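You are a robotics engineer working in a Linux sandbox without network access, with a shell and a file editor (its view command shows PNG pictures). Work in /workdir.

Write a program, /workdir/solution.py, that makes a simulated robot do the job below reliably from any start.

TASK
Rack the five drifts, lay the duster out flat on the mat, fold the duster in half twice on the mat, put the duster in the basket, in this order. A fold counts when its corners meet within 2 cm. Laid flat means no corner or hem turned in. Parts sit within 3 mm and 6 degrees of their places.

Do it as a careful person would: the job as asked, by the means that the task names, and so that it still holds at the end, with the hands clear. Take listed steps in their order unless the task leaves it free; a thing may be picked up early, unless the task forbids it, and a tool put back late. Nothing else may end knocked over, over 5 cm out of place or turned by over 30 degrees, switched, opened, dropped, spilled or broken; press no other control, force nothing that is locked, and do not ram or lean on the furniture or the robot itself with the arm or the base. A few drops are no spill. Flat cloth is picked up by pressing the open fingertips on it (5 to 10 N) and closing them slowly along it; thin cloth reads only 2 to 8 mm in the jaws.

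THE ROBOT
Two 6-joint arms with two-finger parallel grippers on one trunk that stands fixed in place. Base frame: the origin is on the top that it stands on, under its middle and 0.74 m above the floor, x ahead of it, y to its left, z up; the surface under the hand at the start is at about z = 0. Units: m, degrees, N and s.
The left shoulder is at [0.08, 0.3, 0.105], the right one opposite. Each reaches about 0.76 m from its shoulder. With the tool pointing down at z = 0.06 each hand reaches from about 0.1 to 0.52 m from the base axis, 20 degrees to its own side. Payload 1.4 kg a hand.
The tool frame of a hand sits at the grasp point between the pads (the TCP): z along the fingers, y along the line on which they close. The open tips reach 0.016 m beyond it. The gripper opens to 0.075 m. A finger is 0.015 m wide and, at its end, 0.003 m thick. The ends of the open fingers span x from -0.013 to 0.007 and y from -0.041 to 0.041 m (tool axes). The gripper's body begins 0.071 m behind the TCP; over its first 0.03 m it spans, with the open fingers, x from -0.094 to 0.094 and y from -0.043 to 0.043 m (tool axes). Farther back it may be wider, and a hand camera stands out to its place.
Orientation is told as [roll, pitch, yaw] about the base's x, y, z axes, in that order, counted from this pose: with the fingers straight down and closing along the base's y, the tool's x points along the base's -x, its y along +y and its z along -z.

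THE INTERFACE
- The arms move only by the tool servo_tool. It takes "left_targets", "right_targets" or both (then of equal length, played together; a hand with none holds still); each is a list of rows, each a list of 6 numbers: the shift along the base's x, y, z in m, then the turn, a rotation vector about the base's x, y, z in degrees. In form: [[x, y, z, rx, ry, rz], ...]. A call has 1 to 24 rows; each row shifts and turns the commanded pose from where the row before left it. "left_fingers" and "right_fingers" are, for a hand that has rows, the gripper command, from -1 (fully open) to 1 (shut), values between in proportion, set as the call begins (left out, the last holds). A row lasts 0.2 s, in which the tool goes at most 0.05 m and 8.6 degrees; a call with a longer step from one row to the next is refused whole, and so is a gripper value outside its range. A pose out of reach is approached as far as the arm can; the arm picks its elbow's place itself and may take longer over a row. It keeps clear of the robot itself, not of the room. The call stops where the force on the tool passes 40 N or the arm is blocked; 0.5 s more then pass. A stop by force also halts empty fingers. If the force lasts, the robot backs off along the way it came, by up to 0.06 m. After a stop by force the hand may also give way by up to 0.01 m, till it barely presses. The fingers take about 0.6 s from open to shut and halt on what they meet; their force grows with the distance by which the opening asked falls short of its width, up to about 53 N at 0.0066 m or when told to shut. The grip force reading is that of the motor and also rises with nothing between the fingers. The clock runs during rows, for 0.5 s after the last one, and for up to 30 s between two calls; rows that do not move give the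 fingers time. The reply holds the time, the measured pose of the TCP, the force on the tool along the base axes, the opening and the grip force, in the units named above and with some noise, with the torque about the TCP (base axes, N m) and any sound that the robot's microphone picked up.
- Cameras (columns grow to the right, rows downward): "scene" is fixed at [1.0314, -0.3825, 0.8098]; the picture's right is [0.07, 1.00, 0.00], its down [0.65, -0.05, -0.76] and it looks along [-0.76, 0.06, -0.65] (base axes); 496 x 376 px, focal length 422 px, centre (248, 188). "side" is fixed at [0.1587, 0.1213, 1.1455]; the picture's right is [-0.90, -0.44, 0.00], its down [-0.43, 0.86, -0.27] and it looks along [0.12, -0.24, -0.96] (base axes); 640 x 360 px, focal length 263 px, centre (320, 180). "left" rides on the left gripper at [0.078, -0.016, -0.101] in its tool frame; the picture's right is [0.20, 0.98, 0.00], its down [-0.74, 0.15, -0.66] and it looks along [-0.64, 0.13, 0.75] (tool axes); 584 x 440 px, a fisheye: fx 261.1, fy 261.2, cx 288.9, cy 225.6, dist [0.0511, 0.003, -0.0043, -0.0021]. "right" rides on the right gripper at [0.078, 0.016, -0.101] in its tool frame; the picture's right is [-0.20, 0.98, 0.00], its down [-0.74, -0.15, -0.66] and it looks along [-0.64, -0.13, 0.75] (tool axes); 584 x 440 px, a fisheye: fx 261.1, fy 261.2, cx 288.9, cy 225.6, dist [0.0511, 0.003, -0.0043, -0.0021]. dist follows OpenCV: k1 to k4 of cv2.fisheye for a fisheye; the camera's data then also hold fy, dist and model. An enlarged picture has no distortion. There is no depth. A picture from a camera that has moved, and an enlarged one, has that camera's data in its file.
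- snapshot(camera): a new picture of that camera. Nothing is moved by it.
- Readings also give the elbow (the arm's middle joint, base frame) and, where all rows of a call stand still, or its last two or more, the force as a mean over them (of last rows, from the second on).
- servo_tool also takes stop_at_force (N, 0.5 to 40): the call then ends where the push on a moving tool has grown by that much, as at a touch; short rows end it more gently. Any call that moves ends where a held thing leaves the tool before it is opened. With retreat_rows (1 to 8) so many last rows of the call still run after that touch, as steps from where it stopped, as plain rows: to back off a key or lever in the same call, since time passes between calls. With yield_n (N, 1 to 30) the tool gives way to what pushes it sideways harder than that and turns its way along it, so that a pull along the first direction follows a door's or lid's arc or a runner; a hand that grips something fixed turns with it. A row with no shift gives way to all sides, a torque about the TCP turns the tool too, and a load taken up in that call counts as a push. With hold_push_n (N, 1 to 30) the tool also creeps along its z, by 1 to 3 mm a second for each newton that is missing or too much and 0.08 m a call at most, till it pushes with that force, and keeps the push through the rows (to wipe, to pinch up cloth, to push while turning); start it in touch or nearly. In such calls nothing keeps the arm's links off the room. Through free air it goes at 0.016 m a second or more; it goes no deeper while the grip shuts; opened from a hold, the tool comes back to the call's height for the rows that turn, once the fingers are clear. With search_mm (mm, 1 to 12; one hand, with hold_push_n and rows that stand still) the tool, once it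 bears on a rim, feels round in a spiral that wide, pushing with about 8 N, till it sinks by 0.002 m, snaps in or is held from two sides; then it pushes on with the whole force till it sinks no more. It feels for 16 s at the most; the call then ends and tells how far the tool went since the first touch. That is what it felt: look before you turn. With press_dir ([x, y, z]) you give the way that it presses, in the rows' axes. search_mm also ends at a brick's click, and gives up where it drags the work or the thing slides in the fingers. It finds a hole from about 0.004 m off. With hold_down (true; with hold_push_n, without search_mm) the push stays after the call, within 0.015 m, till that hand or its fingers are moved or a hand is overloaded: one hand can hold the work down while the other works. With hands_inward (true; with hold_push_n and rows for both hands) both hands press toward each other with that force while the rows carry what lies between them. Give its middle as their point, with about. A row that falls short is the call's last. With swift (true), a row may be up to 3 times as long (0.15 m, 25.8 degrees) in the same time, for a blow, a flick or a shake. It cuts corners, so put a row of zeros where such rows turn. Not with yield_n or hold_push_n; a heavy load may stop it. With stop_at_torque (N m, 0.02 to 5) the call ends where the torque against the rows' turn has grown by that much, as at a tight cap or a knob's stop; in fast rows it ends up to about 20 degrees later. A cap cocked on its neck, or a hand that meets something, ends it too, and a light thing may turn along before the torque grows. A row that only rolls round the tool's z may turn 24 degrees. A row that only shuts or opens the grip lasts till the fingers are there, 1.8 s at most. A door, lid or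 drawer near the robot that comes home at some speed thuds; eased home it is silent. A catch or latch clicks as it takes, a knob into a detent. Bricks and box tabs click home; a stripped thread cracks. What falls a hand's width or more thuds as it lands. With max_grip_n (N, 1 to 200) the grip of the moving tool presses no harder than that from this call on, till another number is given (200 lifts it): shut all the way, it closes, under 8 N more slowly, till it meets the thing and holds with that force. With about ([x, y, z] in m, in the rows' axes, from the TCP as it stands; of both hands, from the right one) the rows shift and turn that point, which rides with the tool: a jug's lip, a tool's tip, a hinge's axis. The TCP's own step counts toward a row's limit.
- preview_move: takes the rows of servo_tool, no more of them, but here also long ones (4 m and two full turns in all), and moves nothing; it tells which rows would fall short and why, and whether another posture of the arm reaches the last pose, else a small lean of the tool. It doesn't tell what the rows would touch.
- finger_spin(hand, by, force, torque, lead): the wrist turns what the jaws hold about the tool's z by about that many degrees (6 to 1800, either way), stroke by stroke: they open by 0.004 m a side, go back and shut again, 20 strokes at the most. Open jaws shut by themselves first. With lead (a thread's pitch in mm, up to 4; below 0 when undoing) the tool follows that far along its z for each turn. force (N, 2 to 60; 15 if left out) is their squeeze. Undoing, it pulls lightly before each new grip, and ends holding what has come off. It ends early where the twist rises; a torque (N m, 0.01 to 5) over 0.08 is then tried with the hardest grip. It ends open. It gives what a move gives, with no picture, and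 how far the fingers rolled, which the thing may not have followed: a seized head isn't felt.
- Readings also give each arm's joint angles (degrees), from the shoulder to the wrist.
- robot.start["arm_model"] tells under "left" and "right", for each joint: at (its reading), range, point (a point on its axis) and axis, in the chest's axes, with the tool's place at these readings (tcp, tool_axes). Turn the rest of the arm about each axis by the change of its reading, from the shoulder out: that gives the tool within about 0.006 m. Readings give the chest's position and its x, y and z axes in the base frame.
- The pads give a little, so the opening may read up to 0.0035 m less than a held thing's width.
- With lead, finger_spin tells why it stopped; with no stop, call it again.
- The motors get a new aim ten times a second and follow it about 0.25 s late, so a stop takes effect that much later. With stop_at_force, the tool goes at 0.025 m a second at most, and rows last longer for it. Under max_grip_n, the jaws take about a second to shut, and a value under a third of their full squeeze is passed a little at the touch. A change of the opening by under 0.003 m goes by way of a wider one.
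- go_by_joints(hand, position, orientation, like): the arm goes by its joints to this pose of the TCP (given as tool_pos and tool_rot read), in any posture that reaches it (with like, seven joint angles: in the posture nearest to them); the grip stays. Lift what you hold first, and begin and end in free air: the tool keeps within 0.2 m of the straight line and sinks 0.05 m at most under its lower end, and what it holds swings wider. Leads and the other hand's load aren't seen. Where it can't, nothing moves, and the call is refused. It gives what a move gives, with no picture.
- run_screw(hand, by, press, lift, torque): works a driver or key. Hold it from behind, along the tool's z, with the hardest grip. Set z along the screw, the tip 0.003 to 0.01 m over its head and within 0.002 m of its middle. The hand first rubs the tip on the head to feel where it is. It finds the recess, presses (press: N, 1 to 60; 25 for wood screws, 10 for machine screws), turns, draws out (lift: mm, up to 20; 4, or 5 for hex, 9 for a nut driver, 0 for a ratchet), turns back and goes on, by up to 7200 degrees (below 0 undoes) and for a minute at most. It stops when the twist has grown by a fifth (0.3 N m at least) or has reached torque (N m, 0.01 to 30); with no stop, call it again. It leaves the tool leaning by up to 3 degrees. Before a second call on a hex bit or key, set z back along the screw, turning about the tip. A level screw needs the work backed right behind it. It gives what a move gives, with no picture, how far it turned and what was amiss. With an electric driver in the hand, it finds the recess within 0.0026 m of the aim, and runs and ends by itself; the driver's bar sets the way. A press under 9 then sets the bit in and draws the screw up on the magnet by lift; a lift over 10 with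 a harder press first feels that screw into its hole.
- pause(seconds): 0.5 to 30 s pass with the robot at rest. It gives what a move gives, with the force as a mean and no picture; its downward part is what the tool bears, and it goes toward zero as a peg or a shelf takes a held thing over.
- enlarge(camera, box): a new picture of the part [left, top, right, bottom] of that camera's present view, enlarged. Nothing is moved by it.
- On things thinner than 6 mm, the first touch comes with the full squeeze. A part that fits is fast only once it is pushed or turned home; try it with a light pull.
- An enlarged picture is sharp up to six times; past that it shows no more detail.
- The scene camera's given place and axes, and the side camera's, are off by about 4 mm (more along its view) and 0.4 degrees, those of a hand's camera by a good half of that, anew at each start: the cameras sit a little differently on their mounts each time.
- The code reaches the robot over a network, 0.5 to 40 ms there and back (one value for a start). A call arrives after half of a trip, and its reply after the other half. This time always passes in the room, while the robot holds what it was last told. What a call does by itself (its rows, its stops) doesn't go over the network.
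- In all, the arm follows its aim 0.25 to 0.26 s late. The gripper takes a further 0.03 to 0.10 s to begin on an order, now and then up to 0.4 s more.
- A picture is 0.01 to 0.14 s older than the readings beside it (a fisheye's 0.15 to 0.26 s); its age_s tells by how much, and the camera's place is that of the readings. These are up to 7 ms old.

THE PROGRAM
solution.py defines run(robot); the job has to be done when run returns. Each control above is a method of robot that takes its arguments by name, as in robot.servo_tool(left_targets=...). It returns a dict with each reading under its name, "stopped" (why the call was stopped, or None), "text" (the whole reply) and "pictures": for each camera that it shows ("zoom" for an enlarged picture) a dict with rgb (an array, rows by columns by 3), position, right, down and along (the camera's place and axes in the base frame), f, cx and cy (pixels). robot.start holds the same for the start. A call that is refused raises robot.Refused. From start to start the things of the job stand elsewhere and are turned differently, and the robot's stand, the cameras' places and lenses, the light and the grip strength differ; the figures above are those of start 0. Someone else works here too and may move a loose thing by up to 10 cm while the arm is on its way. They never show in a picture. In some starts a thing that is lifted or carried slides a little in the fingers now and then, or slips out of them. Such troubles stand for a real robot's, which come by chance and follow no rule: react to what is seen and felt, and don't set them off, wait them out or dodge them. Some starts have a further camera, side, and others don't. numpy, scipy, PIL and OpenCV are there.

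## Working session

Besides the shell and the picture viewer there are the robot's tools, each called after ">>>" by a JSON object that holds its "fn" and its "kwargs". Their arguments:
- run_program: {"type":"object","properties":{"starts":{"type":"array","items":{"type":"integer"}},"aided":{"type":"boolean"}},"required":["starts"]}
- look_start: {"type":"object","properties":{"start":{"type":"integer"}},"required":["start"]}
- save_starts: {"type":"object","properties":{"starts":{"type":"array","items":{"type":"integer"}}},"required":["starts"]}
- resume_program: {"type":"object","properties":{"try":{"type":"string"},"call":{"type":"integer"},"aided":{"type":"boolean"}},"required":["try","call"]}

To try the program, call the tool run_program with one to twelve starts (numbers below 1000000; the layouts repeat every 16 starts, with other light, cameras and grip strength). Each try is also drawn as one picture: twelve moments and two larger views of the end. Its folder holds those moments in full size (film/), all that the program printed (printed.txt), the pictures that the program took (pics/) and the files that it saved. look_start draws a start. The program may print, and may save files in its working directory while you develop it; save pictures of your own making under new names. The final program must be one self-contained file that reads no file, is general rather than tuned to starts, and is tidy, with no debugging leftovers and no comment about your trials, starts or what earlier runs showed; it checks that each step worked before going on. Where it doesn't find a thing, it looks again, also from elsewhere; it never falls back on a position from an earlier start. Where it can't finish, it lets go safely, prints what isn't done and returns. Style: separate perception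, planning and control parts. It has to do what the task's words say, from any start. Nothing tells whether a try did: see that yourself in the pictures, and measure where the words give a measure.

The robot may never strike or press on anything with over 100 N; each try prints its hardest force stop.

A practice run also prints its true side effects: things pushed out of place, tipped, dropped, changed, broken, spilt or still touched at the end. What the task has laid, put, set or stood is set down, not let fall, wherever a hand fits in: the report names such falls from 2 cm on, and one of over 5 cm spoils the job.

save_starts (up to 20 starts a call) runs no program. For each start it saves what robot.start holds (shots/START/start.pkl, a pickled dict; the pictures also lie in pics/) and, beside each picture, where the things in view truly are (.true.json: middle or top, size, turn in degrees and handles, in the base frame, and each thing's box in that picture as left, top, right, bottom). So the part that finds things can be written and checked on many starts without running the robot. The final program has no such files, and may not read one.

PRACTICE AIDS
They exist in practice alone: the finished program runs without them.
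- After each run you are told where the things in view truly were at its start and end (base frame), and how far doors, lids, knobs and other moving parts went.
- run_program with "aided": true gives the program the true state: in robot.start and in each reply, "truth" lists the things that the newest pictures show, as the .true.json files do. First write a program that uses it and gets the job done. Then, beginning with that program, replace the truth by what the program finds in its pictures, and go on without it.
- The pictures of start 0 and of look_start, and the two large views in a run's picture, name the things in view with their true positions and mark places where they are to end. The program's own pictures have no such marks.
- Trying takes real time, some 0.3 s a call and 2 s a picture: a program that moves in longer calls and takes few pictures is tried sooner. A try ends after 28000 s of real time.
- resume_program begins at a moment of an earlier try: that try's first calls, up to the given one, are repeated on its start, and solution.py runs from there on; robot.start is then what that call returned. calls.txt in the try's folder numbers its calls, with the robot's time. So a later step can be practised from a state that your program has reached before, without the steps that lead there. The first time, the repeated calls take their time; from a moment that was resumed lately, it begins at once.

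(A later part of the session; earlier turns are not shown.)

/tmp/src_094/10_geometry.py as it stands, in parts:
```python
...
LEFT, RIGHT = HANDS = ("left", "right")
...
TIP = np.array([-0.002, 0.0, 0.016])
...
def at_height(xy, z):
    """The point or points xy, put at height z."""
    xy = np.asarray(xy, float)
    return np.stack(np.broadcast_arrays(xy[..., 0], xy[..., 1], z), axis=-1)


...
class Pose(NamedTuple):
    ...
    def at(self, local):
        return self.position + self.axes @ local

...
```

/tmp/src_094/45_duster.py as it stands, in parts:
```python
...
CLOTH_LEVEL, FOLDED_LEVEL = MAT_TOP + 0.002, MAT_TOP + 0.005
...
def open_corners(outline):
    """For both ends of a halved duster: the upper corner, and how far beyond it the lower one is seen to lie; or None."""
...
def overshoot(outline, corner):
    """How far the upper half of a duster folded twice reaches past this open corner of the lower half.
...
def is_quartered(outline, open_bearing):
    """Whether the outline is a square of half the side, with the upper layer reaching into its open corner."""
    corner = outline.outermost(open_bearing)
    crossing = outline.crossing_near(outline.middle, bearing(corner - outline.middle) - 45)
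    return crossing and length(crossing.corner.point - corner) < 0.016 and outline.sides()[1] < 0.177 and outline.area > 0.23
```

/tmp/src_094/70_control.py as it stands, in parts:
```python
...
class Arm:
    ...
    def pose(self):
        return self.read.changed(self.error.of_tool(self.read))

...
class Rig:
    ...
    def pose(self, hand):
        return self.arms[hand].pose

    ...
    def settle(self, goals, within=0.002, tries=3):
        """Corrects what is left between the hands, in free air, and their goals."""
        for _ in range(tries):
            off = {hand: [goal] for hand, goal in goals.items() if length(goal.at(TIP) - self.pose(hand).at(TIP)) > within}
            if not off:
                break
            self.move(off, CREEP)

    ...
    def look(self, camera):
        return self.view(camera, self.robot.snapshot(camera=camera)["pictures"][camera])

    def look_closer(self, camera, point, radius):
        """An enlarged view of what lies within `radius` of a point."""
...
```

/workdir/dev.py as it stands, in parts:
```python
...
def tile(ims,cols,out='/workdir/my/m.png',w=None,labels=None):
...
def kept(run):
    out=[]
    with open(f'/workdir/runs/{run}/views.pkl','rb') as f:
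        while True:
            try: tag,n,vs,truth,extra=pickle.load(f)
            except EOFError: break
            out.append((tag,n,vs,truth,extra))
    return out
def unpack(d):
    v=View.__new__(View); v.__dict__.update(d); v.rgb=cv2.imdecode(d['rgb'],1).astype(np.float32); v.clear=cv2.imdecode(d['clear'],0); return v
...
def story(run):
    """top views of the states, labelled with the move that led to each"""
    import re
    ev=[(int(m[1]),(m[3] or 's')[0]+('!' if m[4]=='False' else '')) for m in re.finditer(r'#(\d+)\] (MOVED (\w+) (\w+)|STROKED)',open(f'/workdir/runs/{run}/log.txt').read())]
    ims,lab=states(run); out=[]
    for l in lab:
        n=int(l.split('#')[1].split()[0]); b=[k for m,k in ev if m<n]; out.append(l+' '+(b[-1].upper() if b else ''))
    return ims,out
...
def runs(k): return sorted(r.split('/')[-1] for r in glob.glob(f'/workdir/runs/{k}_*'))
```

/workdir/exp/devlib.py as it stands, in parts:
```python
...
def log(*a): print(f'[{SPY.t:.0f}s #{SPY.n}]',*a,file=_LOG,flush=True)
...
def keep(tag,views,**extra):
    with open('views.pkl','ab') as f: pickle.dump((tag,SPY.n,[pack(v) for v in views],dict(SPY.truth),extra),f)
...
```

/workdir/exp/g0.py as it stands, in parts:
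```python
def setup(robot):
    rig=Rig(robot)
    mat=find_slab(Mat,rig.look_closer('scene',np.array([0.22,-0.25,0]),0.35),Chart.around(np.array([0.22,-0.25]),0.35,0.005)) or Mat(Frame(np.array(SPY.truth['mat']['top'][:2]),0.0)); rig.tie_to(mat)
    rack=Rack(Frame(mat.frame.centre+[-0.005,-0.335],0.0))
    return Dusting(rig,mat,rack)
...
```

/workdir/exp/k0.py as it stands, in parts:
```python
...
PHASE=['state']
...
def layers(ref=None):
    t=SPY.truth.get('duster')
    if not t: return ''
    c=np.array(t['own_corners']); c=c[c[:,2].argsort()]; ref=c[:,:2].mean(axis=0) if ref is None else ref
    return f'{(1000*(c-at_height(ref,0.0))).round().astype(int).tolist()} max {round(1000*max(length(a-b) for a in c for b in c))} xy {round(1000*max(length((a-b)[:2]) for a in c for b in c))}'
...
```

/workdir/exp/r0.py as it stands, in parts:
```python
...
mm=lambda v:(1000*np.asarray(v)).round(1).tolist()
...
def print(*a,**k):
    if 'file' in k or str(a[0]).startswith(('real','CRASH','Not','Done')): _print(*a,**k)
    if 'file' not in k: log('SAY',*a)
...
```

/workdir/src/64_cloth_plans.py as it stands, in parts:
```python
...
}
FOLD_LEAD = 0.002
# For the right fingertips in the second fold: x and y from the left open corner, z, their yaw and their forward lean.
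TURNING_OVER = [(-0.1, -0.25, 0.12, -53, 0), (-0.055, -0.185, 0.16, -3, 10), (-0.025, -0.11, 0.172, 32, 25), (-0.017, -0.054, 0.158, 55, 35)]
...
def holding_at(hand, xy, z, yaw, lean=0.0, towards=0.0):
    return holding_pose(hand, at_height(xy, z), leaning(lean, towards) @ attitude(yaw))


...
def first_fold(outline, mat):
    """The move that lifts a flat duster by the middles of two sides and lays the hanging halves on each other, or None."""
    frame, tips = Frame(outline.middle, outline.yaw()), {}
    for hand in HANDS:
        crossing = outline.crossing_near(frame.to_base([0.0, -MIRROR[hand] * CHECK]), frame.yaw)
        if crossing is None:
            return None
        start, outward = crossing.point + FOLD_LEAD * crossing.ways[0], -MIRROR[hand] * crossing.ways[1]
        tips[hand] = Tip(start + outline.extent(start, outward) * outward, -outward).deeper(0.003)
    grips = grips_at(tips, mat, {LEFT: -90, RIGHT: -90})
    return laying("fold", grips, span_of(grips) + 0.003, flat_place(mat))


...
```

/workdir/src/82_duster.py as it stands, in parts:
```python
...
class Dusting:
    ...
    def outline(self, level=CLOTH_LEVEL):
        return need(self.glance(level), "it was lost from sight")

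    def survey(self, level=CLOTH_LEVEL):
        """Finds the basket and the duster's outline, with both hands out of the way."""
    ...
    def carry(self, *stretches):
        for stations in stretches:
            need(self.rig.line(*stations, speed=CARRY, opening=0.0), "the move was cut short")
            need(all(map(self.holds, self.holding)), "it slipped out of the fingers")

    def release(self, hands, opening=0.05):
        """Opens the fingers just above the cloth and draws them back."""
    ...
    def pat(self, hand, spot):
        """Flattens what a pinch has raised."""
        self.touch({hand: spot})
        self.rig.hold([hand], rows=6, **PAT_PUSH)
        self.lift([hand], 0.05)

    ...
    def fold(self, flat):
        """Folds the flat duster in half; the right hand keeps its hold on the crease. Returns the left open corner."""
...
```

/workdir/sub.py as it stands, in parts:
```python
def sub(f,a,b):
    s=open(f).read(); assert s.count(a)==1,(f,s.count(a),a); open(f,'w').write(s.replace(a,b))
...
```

View /workdir/my/m.png

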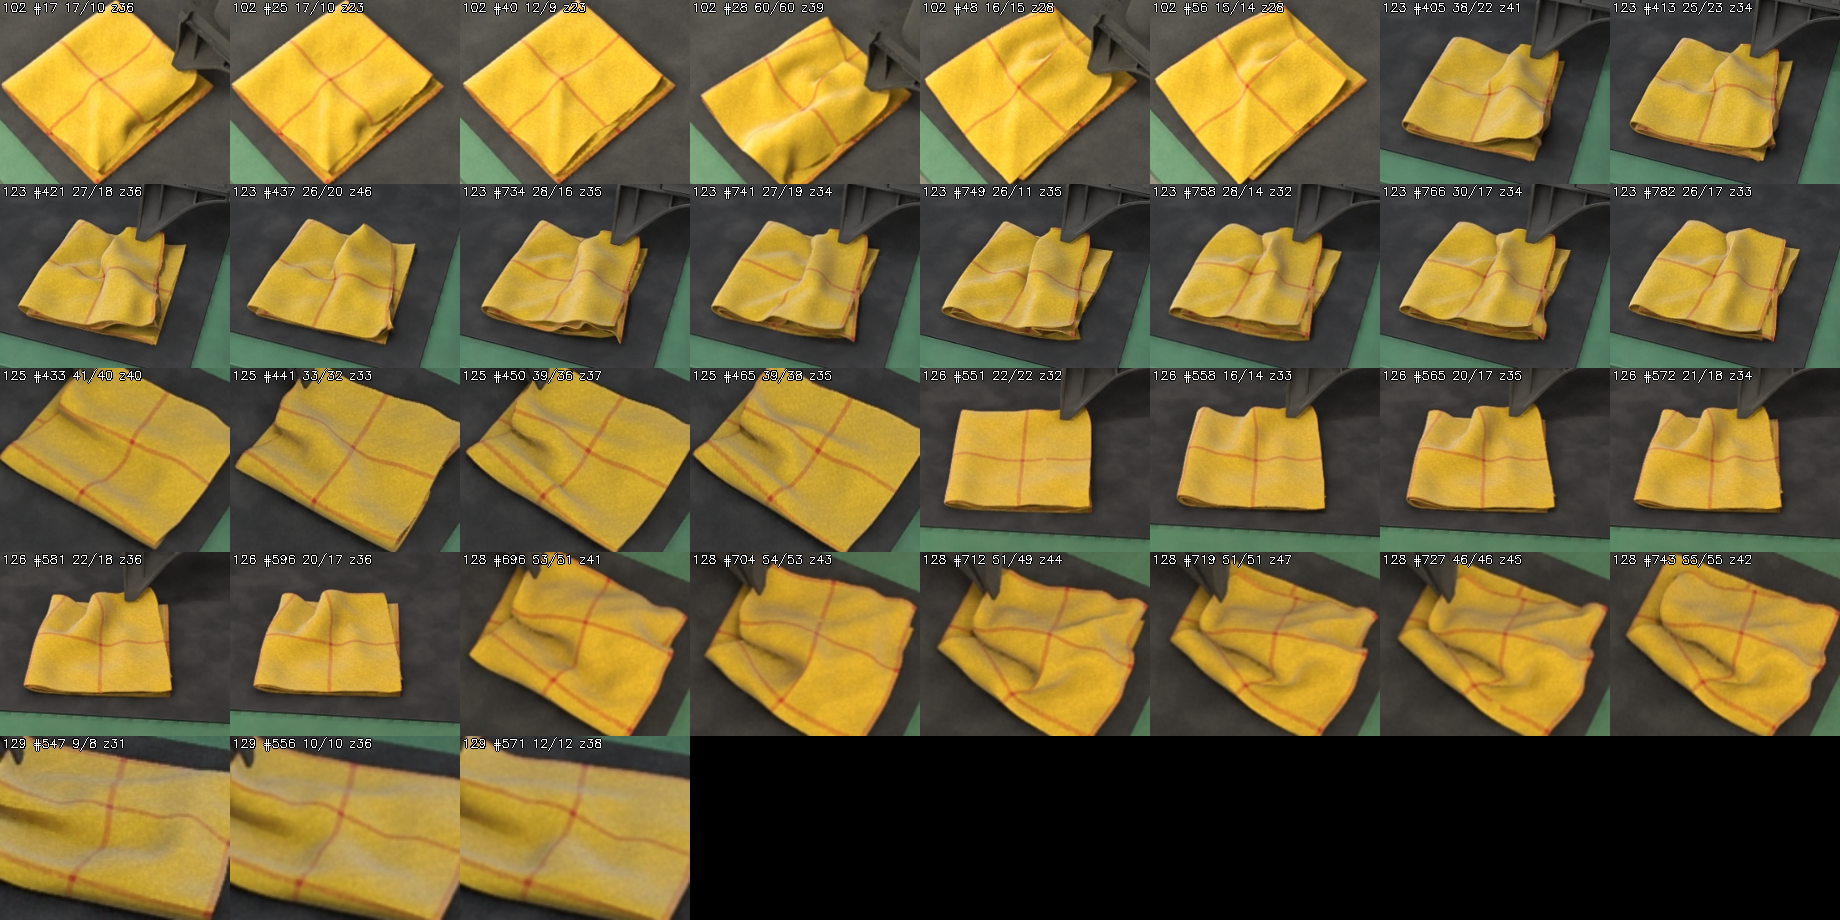

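```bash
cd /workdir; sed -i 's/^STROKE_MARGIN, STROKE_SPREAD = .*/STROKE_MARGIN, STROKE_SPREAD = 0.038, 0.004/' src/64_cloth_plans.py; cat > exp/t3.py <<'E'
VAR=dict()
def main(robot):
    D=setup(robot); rig=D.rig
    if VAR.get('flat'): corner=D.fold(D.survey()); log('SAY folded')
    else:
        D.holding={RIGHT}; PHASE[0]='x'; upper,shift=open_corners(D.outline())[1]; corner=upper.point+shift/2
    PHASE[0]='fold_again'
    for part in [TURNING_OVER[:VAR.get('keep',3)]+VAR['peak']]+[[p] for p in VAR['down']]:
        st=[{RIGHT:holding_at(RIGHT,corner+[x,y],*r)} for x,y,*r in part]; D.carry(st); rig.look(RIGHT); rig.settle(st[-1],0.004,1)
        keep('z',[rig.look_closer('scene',at_height(corner-[0.05,0.07],0.05),0.15)]); log('SAY',mm(rig.pose(RIGHT).at(TIP)-at_height(corner,0.0)),layers(corner))
    o=D.outline(FOLDED_LEVEL); overshoot(o,corner); is_quartered(o,45)
    if VAR.get('pat'):
        D.release([RIGHT],0.02)
        for p in VAR['pat']: D.pat(RIGHT,corner+p)
        o=D.survey(FOLDED_LEVEL); is_quartered(o,45); keep('z',[rig.look_closer('scene',at_height(corner-[0.05,0.07],0.05),0.15)])
E
./var t3 "flat=1,peak=[(-0.005,-0.062,0.156,55,35)],down=[(-0.005,-0.05,0.125,62,35),(-0.045,-0.06,0.1,70,35),(-0.085,-0.07,0.07,80,30),(-0.12,-0.05,0.045,88,30),(-0.137,-0.027,0.02,92,30)]"
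```

```text
(no output)
```

>>> {"fn": "resume_program", "kwargs": {"try": "096_start122", "call": 414, "aided": true}}

```text
start 122: the program ran to its end; ended at 509 s after 34 calls; force stops 0; side effects: duster is still touched; picture: runs/097_start122/film.png
truly, at the start (base frame, m): red bearing drift middle [0.448, -0.59, 0.025], turned -13.0 degrees; purple bearing drift middle [0.331, -0.599, 0.025], turned 35.0 degrees; blue bearing drift middle [0.282, -0.725, 0.025], turned -172.0 degrees; green bearing drift middle [0.322, -0.54, 0.025], turned 99.0 degrees; orange bearing drift middle [0.421, -0.654, 0.025], turned 47.0 degrees; duster middle [0.21, -0.313, 0.023], its own corners [[0.149, -0.327, 0.005], [0.118, -0.255, 0.009], [0.226, -0.354, 0.048], [0.298, -0.379, 0.004]], 23% lying open; mat top [0.22, -0.3, 0.003], turned 90.0 degrees; cloth basket top [0.304, 0.116, 0.004], turned 77.0 degrees; basket middle [0.304, 0.116, 0.02], turned 77.0 degrees; clipboard middle [-0.105, -0.72, 0.009], turned 176.0 degrees
truly, at the end (base frame, m): red bearing drift middle [0.227, -0.683, 0.033], turned -37.0 degrees; purple bearing drift middle [0.227, -0.635, 0.033], turned 20.0 degrees; blue bearing drift middle [0.227, -0.587, 0.033], turned -172.0 degrees; green bearing drift middle [0.175, -0.663, 0.033], turned 35.0 degrees; orange bearing drift middle [0.175, -0.607, 0.033], turned 17.0 degrees; duster middle [0.323, -0.294, 0.006], its own corners [[0.407, -0.446, 0.004], [0.371, -0.457, 0.014], [0.397, -0.147, 0.015], [0.399, -0.133, 0.004]], 53% lying open; mat top [0.22, -0.3, 0.003], turned 90.0 degrees; cloth basket top [0.304, 0.116, 0.004], turned 77.0 degrees; basket middle [0.304, 0.116, 0.02], turned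 77.0 degrees
CRASH Mishap('the first fold is not true') [('main', 2370), ('g', 2300), ('fold', 2137), ('need', 1771)]
real 63 cpu 5
```

```bash
cd /workdir; ./folds 1 4 380
```

```text
097_start122
[508s #34]   OPEN 0 [30.4,6.5] true [36.0,11.0,-10.0] upper err [-3.1,11.8]
[508s #34]   OPEN 1 [5.7,7.7] true [2.0,14.0,-11.0] upper err [0.4,9.8]
    if VAR.get('flat'): corner=D.fold(D.survey()); log('SAY folded')
[508s #34] SAY CRASH Mishap('the first fold is not true') [('main',2370),('g',2300),('fold',2137),('need',1771)]
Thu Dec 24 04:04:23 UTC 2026
```

View /workdir/my/m.png

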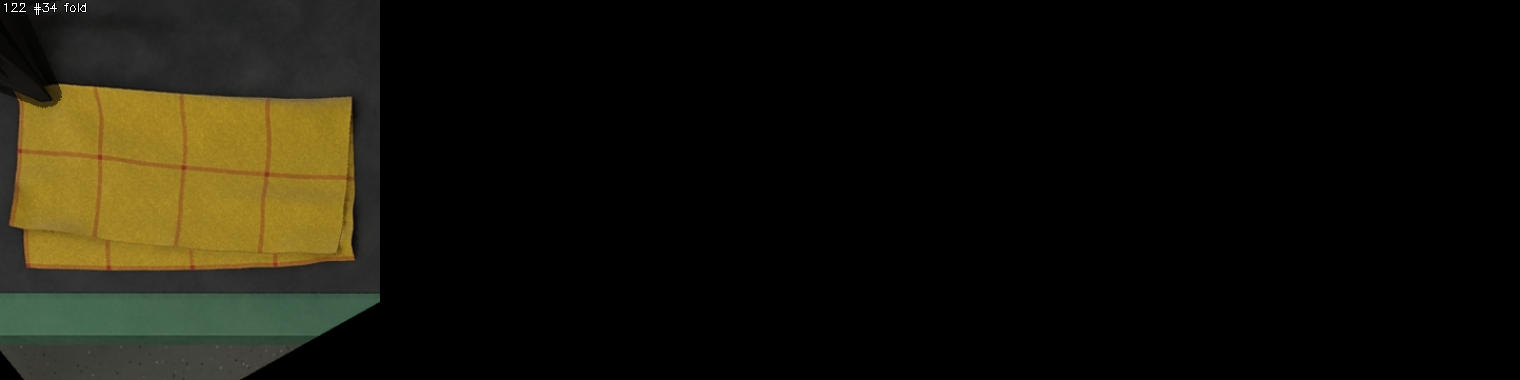

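```bash
cd /workdir; python3 - <<'E'
from dev import *
import re
I=[];L=[]
for run in ['097_start122']+runs('089')+runs('088')+runs('093'):
    txt=open(f'runs/{run}/log.txt').read().split('\n')
    K=kept(run)
    for i,l in enumerate(txt):
        if 'MOVED fold' in l:
            n0=int(re.search(r'#(\d+)',l)[1])
            print(run); 
            for m in txt[i:i+14]:
                if any(k in m for k in ('MOVED',' down ',' press ',' shut ')): print('   ',m.split('] ',1)[1][:6],m[m.index("'right'"):][:90],'| L',m[m.index("'left'"):m.index("'right'")][7:70])
                if 'OPEN' in m: print('   ',m[-90:])
            for tag,n,vs,tr,ex in [k for k in K if k[0]=='tip' and k[1]>n0][:2]: I.append(unpack(vs[0]).rgb); L.append(f'{run} #{n}')
tile(I,8,w=230,labels=L)
E
```

```text
097_start122
    MOVED  'right': ([305.4, -427.2], -93, 0, 0.055, 7)} | L  ([316.8, -158.3], -91, 20, 0.055, 17), 
      down 'right': ([303.0, -424.3, 6.2], -0.3)} | L  ([314.5, -153.6, 6.3], -0.4), 
      pres 'right': ([306.0, -425.3, 5.2], 9.8, -0.2)} | L  ([312.6, -153.4, 6.3], 6.3, 0.5), 
      shut 'right': (0.0025, 8.8)} | L  (0.0023, 40.2), 
    [508s #34]   OPEN 0 [30.4, 6.5] true [36.0, 11.0, -10.0] upper err [-3.1, 11.8]
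    [508s #34]   OPEN 1 [5.7, 7.7] true [2.0, 14.0, -11.0] upper err [0.4, 9.8]
089_start117
    MOVED  'right': ([281.9, -426.6], -92, 0, 0.055, 7)} | L  ([288.4, -157.1], -91, 20, 0.055, 17), 
      down 'right': ([279.3, -424.6, 5.2], -0.7)} | L  ([287.8, -157.6, 11.4], 0.1), 
      pres 'right': ([281.3, -425.3, 4.5], 11.0, -0.6)} | L  ([287.0, -156.5, 8.3], 7.8, -0.3), 
      shut 'right': (0.0024, 18.3)} | L  (0.0022, 58.8), 
    [508s #34]   OPEN 0 [13.8, 12.1] true [20.0, 33.0, -7.0] upper err [1.5, -0.9]
    [508s #34]   OPEN 1 [1.7, 13.6] true [-12.0, 9.0, -8.0] upper err [6.3, -8.7]
088_start102
    MOVED  'right': ([306.1, -405.2], -88, 0, 0.055, 7)} | L  ([291.2, -135.6], -86, 15, 0.055, 14), 
      down 'right': ([303.6, -403.9, 7.4], -0.2)} | L  ([291.4, -134.1, 7.3], -0.1), 
      pres 'right': ([304.4, -402.9, 8.0], 10.8, -0.3)} | L  ([291.3, -134.1, 7.2], 9.4, -0.1), 
      shut 'right': (0.0022, 55.0)} | L  (0.0026, 9.4), 
    [578s #34]   OPEN 0 [0.4, 3.4] true [-1.0, -2.0, -6.0] upper err [5.8, -4.2]
    [578s #34]   OPEN 1 [1.5, 3.4] true [0.0, 0.0, -5.0] upper err [2.1, -6.3]
093_start122
    MOVED  'right': ([284.0, -425.9], -92, 0, 0.055, 7)} | L  ([290.0, -158.0], -90, 20, 0.055, 17), 
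      down 'right': ([281.3, -423.7, 2.0], -0.8)} | L  ([289.0, -156.7, 8.7], 0.1), 
      pres 'right': ([282.6, -425.5, 1.2], 9.3, -0.5)} | L  ([289.1, -156.1, 8.1], 10.4, 0.3), 
      shut 'right': (0.0023, 39.4)} | L  (0.0023, 41.6), 
    [634s #483]   OPEN 0 [30.9, 5.4] true [34.0, 10.0, -4.0] upper err [-5.4, 11.9]
    [634s #483]   OPEN 1 [5.0, 6.9] true [1.0, 15.0, -12.0] upper err [-0.1, 9.1]
    MOVED  'right': ([355.4, -420.9], -88, 0, 0.055, 24)} | L  ([357.0, -138.4], -88, 25, 0.055, 29), 
      down 'right': ([354.9, -419.8, 3.2], -0.1)} | L  ([353.2, -134.8, 10.4], -0.2), 
093_start123
    MOVED  'right': ([299.0, -440.9], -93, 0, 0.055, 7)} | L  ([309.9, -170.9], -91, 25, 0.055, 21), 
      down 'right': ([299.6, -441.7, 2.8], 0.3)} | L  ([310.8, -172.7, 11.8], -0.0), 
      pres 'right': ([300.2, -440.9, 1.4], 10.8, 0.2)} | L  ([309.5, -173.4, 10.9], 7.9, 0.1), 
      shut 'right': (0.0022, 44.2)} | L  (0.0022, 20.4), 
    [548s #396]   OPEN 0 [1.4, -1.4] true [0.0, 5.0, -9.0] upper err [2.9, -0.8]
    [548s #396]   OPEN 1 [1.9, -1.4] true [-3.0, 5.0, -1.0] upper err [0.5, -0.6]
093_start123
    MOVED  'right': ([291.7, -434.5], -91, 0, 0.055, 6)} | L  ([292.4, -164.9], -89, 20, 0.055, 17), 
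      down 'right': ([290.0, -433.6, 2.4], -0.7)} | L  ([293.1, -165.4, 11.9], 0.5), 
      pres 'right': ([290.4, -434.1, 1.5], 10.1, -0.7)} | L  ([292.9, -164.4, 9.8], 6.9, 0.8), 
      shut 'right': (0.0022, 36.5)} | L  (0.0025, 16.0), 
    [1064s #726]   OPEN 0 [2.6, -0.5] true [0.0, 7.0, -8.0] upper err [3.1, -0.9]
    [1064s #726]   OPEN 1 [-0.0, -0.5] true [-5.0, -1.0, -22.0] upper err [7.4, 11.3]
093_start125
    MOVED  'right': ([284.3, -424.0], -92, 0, 0.055, 7)} | L  ([289.7, -156.8], -90, 20, 0.055, 17), 
      down 'right': ([281.7, -422.5, 3.1], -0.6)} | L  ([290.3, -154.5, 10.9], 0.1), 
      pres 'right': ([284.2, -422.6, 2.6], 9.1, -0.2)} | L  ([290.3, -154.0, 9.3], 8.3, 0.4), 
      shut 'right': (0.0021, 47.9)} | L  (0.0023, 36.6), 
    [578s #423]   OPEN 0 [4.4, 4.2] true [0.0, -7.0, -2.0] upper err [-7.8, 2.9]
    [578s #423]   OPEN 1 [0.1, 4.3] true [22.0, 14.0, 0.0] upper err [23.9, 24.1]
093_start126
    MOVED  'right': ([295.7, -411.5], -92, 5, 0.055, 11)} | L  ([293.5, -147.0], -88, 15, 0.055, 14), 
      down 'right': ([293.9, -410.9, 6.2], 0.1)} | L  ([293.5, -145.4, 9.8], 0.0), 
      pres 'right': ([296.9, -411.9, 6.0], 9.4, 0.7)} | L  ([293.6, -145.4, 9.8], 9.5, 0.0), 
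      shut 'right': (0.0025, 8.0)} | L  (0.0023, 36.4), 
    [814s #542]   OPEN 0 [1.0, 2.5] true [7.0, -3.0, -2.0] upper err [4.0, -7.4]
    [814s #542]   OPEN 1 [0.2, 2.5] true [-2.0, 2.0, -12.0] upper err [-2.8, -7.8]
093_start128
    MOVED  'right': ([283.9, -412.7], -92, 5, 0.055, 11)} | L  ([289.9, -146.5], -90, 15, 0.055, 13), 
      down 'right': ([281.6, -411.5, 4.5], -0.6)} | L  ([288.2, -143.6, 9.4], 0.0), 
      pres 'right': ([283.3, -411.4, 3.5], 10.1, -0.2)} | L  ([288.1, -143.5, 8.2], 8.8, 0.3), 
      shut 'right': (0.002, 53.5)} | L  (0.0023, 45.1), 
    [994s #688]   OPEN 0 [0.0, -4.7] true [-5.0, -3.0, 0.0] upper err [-4.8, 1.7]
    [994s #688]   OPEN 1 [0.0, -4.7] true [-1.0, -2.0, -14.0] upper err [-3.6, 2.0]
093_start129
    MOVED  'right': ([295.7, -416.1], -88, 0, 0.055, 7)} | L  ([286.4, -147.7], -87, 15, 0.055, 14), 
      down 'right': ([291.9, -414.1, 4.8], -0.6)} | L  ([287.8, -150.4, 12.7], 0.6), 
      pres 'right': ([293.3, -413.5, 4.0], 10.1, -0.3)} | L  ([287.0, -149.5, 10.6], 6.1, 0.8), 
      shut 'right': (0.0021, 53.3)} | L  (0.0021, 53.3), 
    [751s #537]   OPEN 0 [0.0, -4.4] true [2.0, -15.0, -9.0] upper err [0.1, -10.8]
    [751s #537]   OPEN 1 [0.0, -4.4] true [0.0, -3.0, -5.0] upper err [-1.6, 2.5]
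```

View /workdir/my/m.png

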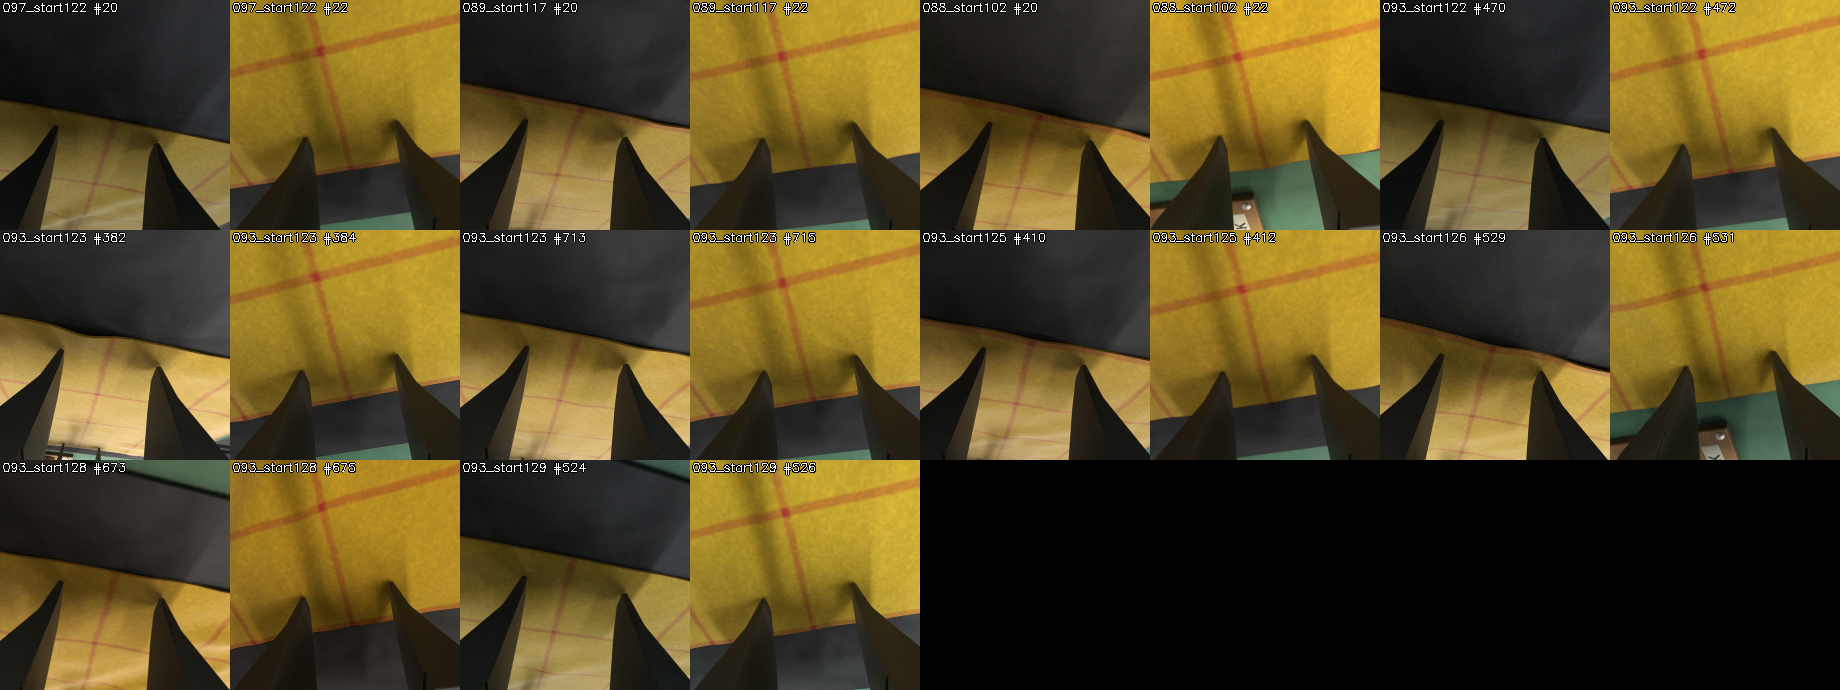

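```bash
cd /workdir; python3 - <<'E'
from sub import *
f='src/64_cloth_plans.py'
sub(f,'FOLD_LEAD = 0.002','FOLD_LEAD = {RIGHT: -0.0035, LEFT: 0.002}')
sub(f,'FOLD_LEAD * crossing','FOLD_LEAD[hand] * crossing')
E
./var t3 "flat=1,peak=[(-0.005,-0.062,0.156,55,35)],down=[(-0.005,-0.05,0.125,62,35),(-0.045,-0.06,0.1,70,35),(-0.085,-0.07,0.07,80,30),(-0.12,-0.05,0.045,88,30),(-0.137,-0.027,0.02,92,30)]"
```

```text
(no output)
```

>>> {"fn": "resume_program", "kwargs": {"try": "096_start122", "call": 414, "aided": true}}

```text
start 122: the program ran to its end; ended at 504 s after 34 calls; force stops 0; side effects: duster is still touched; picture: runs/098_start122/film.png
truly, at the start (base frame, m): red bearing drift middle [0.448, -0.59, 0.025], turned -13.0 degrees; purple bearing drift middle [0.331, -0.599, 0.025], turned 35.0 degrees; blue bearing drift middle [0.282, -0.725, 0.025], turned -172.0 degrees; green bearing drift middle [0.322, -0.54, 0.025], turned 99.0 degrees; orange bearing drift middle [0.421, -0.654, 0.025], turned 47.0 degrees; duster middle [0.21, -0.313, 0.023], its own corners [[0.149, -0.327, 0.005], [0.118, -0.255, 0.009], [0.226, -0.354, 0.048], [0.298, -0.379, 0.004]], 23% lying open; mat top [0.22, -0.3, 0.003], turned 90.0 degrees; cloth basket top [0.304, 0.116, 0.004], turned 77.0 degrees; basket middle [0.304, 0.116, 0.02], turned 77.0 degrees; clipboard middle [-0.105, -0.72, 0.009], turned 176.0 degrees
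truly, at the end (base frame, m): red bearing drift middle [0.227, -0.683, 0.033], turned -37.0 degrees; purple bearing drift middle [0.227, -0.635, 0.033], turned 20.0 degrees; blue bearing drift middle [0.227, -0.587, 0.033], turned -172.0 degrees; green bearing drift middle [0.175, -0.663, 0.033], turned 35.0 degrees; orange bearing drift middle [0.175, -0.607, 0.033], turned 17.0 degrees; duster middle [0.321, -0.294, 0.007], its own corners [[0.39, -0.457, 0.004], [0.392, -0.441, 0.011], [0.374, -0.129, 0.012], [0.386, -0.159, 0.004]], 52% lying open; mat top [0.22, -0.3, 0.003], turned 90.0 degrees; cloth basket top [0.304, 0.116, 0.004], turned 77.0 degrees; basket middle [0.304, 0.116, 0.02], turned 77.0 degrees
CRASH Mishap('the first fold is not true') [('main', 2370), ('g', 2300), ('fold', 2137), ('need', 1771)]
real 59 cpu 5
```

```bash
cd /workdir; ./folds 1 4 380
```

```text
098_start122
[504s #34]   OPEN 0 [1.1,-15.2] true [-2.0,-16.0,-7.0] upper err [-0.8,11.4]
[504s #34]   OPEN 1 [16.3,-14.5] true [12.0,-30.0,-8.0] upper err [-0.2,10.6]
    if VAR.get('flat'): corner=D.fold(D.survey()); log('SAY folded')
[504s #34] SAY CRASH Mishap('the first fold is not true') [('main',2370),('g',2300),('fold',2137),('need',1771)]
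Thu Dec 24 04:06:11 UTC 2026
```

View /workdir/my/m.png

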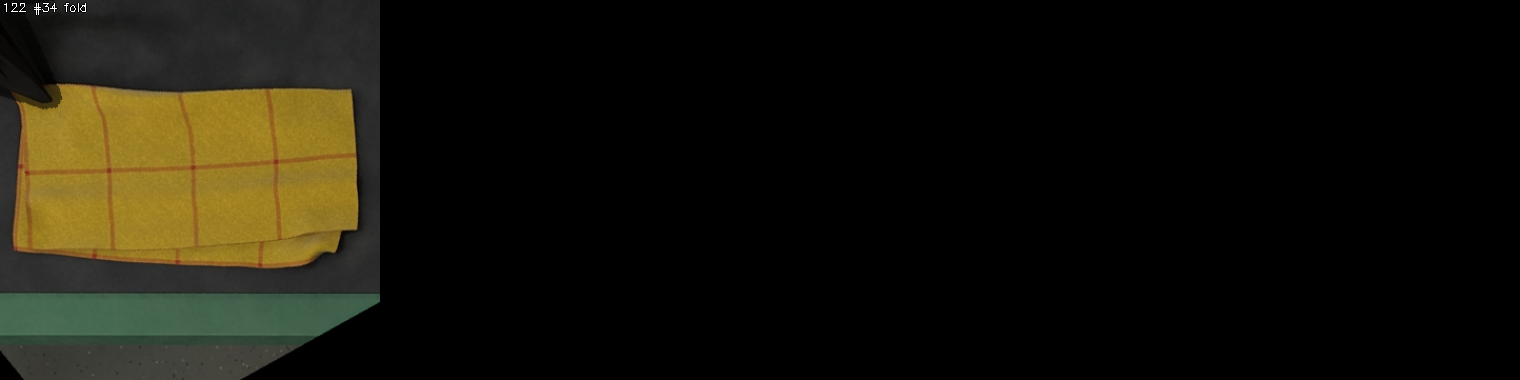

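```bash
cd /workdir; grep -e MOVED -e " down " -e " press " runs/098*/log.txt | cut -c1-200; sed -i 's/    D=setup(robot); rig=D.rig$/    D=setup(robot); rig=D.rig; FOLD_LEAD.update(VAR.get("lead",{}))/' exp/t3.py; ./var t3 "flat=1,lead=dict(left=-0.005,right=-0.009),peak=[(-0.005,-0.062,0.156,55,35)],down=[(-0.005,-0.05,0.125,62,35),(-0.045,-0.06,0.1,70,35),(-0.085,-0.07,0.07,80,30),(-0.12,-0.05,0.045,88,30),(-0.137,-0.027,0.02,92,30)]"
```

```text
[470s #10] MOVED fold True {'left': ([318.0, -158.9], -92, 20, 0.055, 18), 'right': ([299.3, -427.0], -93, 0, 0.055, 7)}
[482s #18]   down {'left': ([316.1, -157.2, 7.6], -0.0), 'right': ([295.4, -423.6, 5.8], -0.5)}
[484s #23]   press {'left': ([316.9, -157.2, 7.5], 7.9, 0.2), 'right': ([298.2, -424.2, 4.9], 10.2, -0.4)}
```

>>> {"fn": "resume_program", "kwargs": {"try": "096_start122", "call": 414, "aided": true}}

```text
start 122: the program ran to its end; ended at 524 s after 57 calls; force stops 0; side effects: duster is still touched; picture: runs/099_start122/film.png
truly, at the start (base frame, m): red bearing drift middle [0.448, -0.59, 0.025], turned -13.0 degrees; purple bearing drift middle [0.331, -0.599, 0.025], turned 35.0 degrees; blue bearing drift middle [0.282, -0.725, 0.025], turned -172.0 degrees; green bearing drift middle [0.322, -0.54, 0.025], turned 99.0 degrees; orange bearing drift middle [0.421, -0.654, 0.025], turned 47.0 degrees; duster middle [0.21, -0.313, 0.023], its own corners [[0.149, -0.327, 0.005], [0.118, -0.255, 0.009], [0.226, -0.354, 0.048], [0.298, -0.379, 0.004]], 23% lying open; mat top [0.22, -0.3, 0.003], turned 90.0 degrees; cloth basket top [0.304, 0.116, 0.004], turned 77.0 degrees; basket middle [0.304, 0.116, 0.02], turned 77.0 degrees; clipboard middle [-0.105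, -0.72, 0.009], turned 176.0 degrees
truly, at the end (base frame, m): red bearing drift middle [0.227, -0.683, 0.033], turned -37.0 degrees; purple bearing drift middle [0.227, -0.635, 0.033], turned 20.0 degrees; blue bearing drift middle [0.227, -0.587, 0.033], turned -172.0 degrees; green bearing drift middle [0.175, -0.663, 0.033], turned 35.0 degrees; orange bearing drift middle [0.175, -0.607, 0.033], turned 17.0 degrees; duster middle [0.325, -0.204, 0.013], its own corners [[0.385, -0.126, 0.005], [0.361, -0.154, 0.008], [0.4, -0.137, 0.004], [0.384, -0.136, 0.004]], 24% lying open; mat top [0.22, -0.3, 0.003], turned 90.0 degrees; cloth basket top [0.304, 0.116, 0.004], turned 77.0 degrees; basket middle [0.304, 0.116, 0.02], turned 77.0 degrees
real 115 cpu 7
```

```bash
cd /workdir; grep -e MOVED -e " down " -e " press " runs/099*/log.txt | cut -c1-200; ./folds 1 4 380
```

```text
[470s #10] MOVED fold True {'left': ([311.0, -158.5], -92, 20, 0.055, 18), 'right': ([293.7, -427.1], -93, 0, 0.055, 7)}
[482s #18]   down {'left': ([309.4, -156.7, 10.7], 0.2), 'right': ([290.9, -424.1, 6.4], -0.3)}
[484s #23]   press {'left': ([309.2, -155.1, 7.3], 6.6, 0.1), 'right': ([293.6, -425.2, 4.5], 9.6, -0.3)}
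099_start122
[508s #34]   OPEN 0 [-0.2,-5.5] true [-18.0,-2.0,-3.0] upper err [-5.4,12.3]
[508s #34]   OPEN 1 [-0.2,-5.5] true [17.0,-1.0,0.0] upper err [18.3,9.0]
[508s #34] SAY folded
[515s #38] SAY [-4.7,-62.6,155.3] [[-18,-6,4],[-1,-7,4],[-41,-40,19],[13,-18,41]] max 62 xy 58
[517s #41] SAY [-4.2,-50.4,126.4] [[-18,-6,4],[-1,-7,4],[18,-16,8],[-32,-28,10]] max 51 xy 51
[518s #44] SAY [-46.0,-60.4,98.6] [[15,-19,4],[-1,-7,4],[-18,-6,4],[-31,-27,9]] max 47 xy 47
[520s #47] SAY [-82.7,-70.4,73.1] [[15,-19,4],[-1,-7,4],[-18,-6,4],[-31,-27,9]] max 47 xy 47
[522s #50] SAY [-122.4,-49.0,44.4] [[-18,-6,4],[0,-10,7],[-33,-27,7],[-2,-7,7]] max 37 xy 37
[524s #54] SAY [-136.4,-27.9,20.0] [[-17,-6,4],[-1,-7,4],[-16,4,5],[-40,-24,8]] max 43 xy 43
[524s #57]   OVER [-22.7,27.8] crease 36.6 [[-17,-6,4],[-1,-7,4],[-16,4,5],[-40,-24,8]] max 43 xy 43
[524s #57]   QUART False 31 [158.4,159.5] 0.229 [[2,2,4],[18,1,4],[3,12,5],[-22,-16,8]] max 43 xy 43
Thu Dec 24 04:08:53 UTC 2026
```

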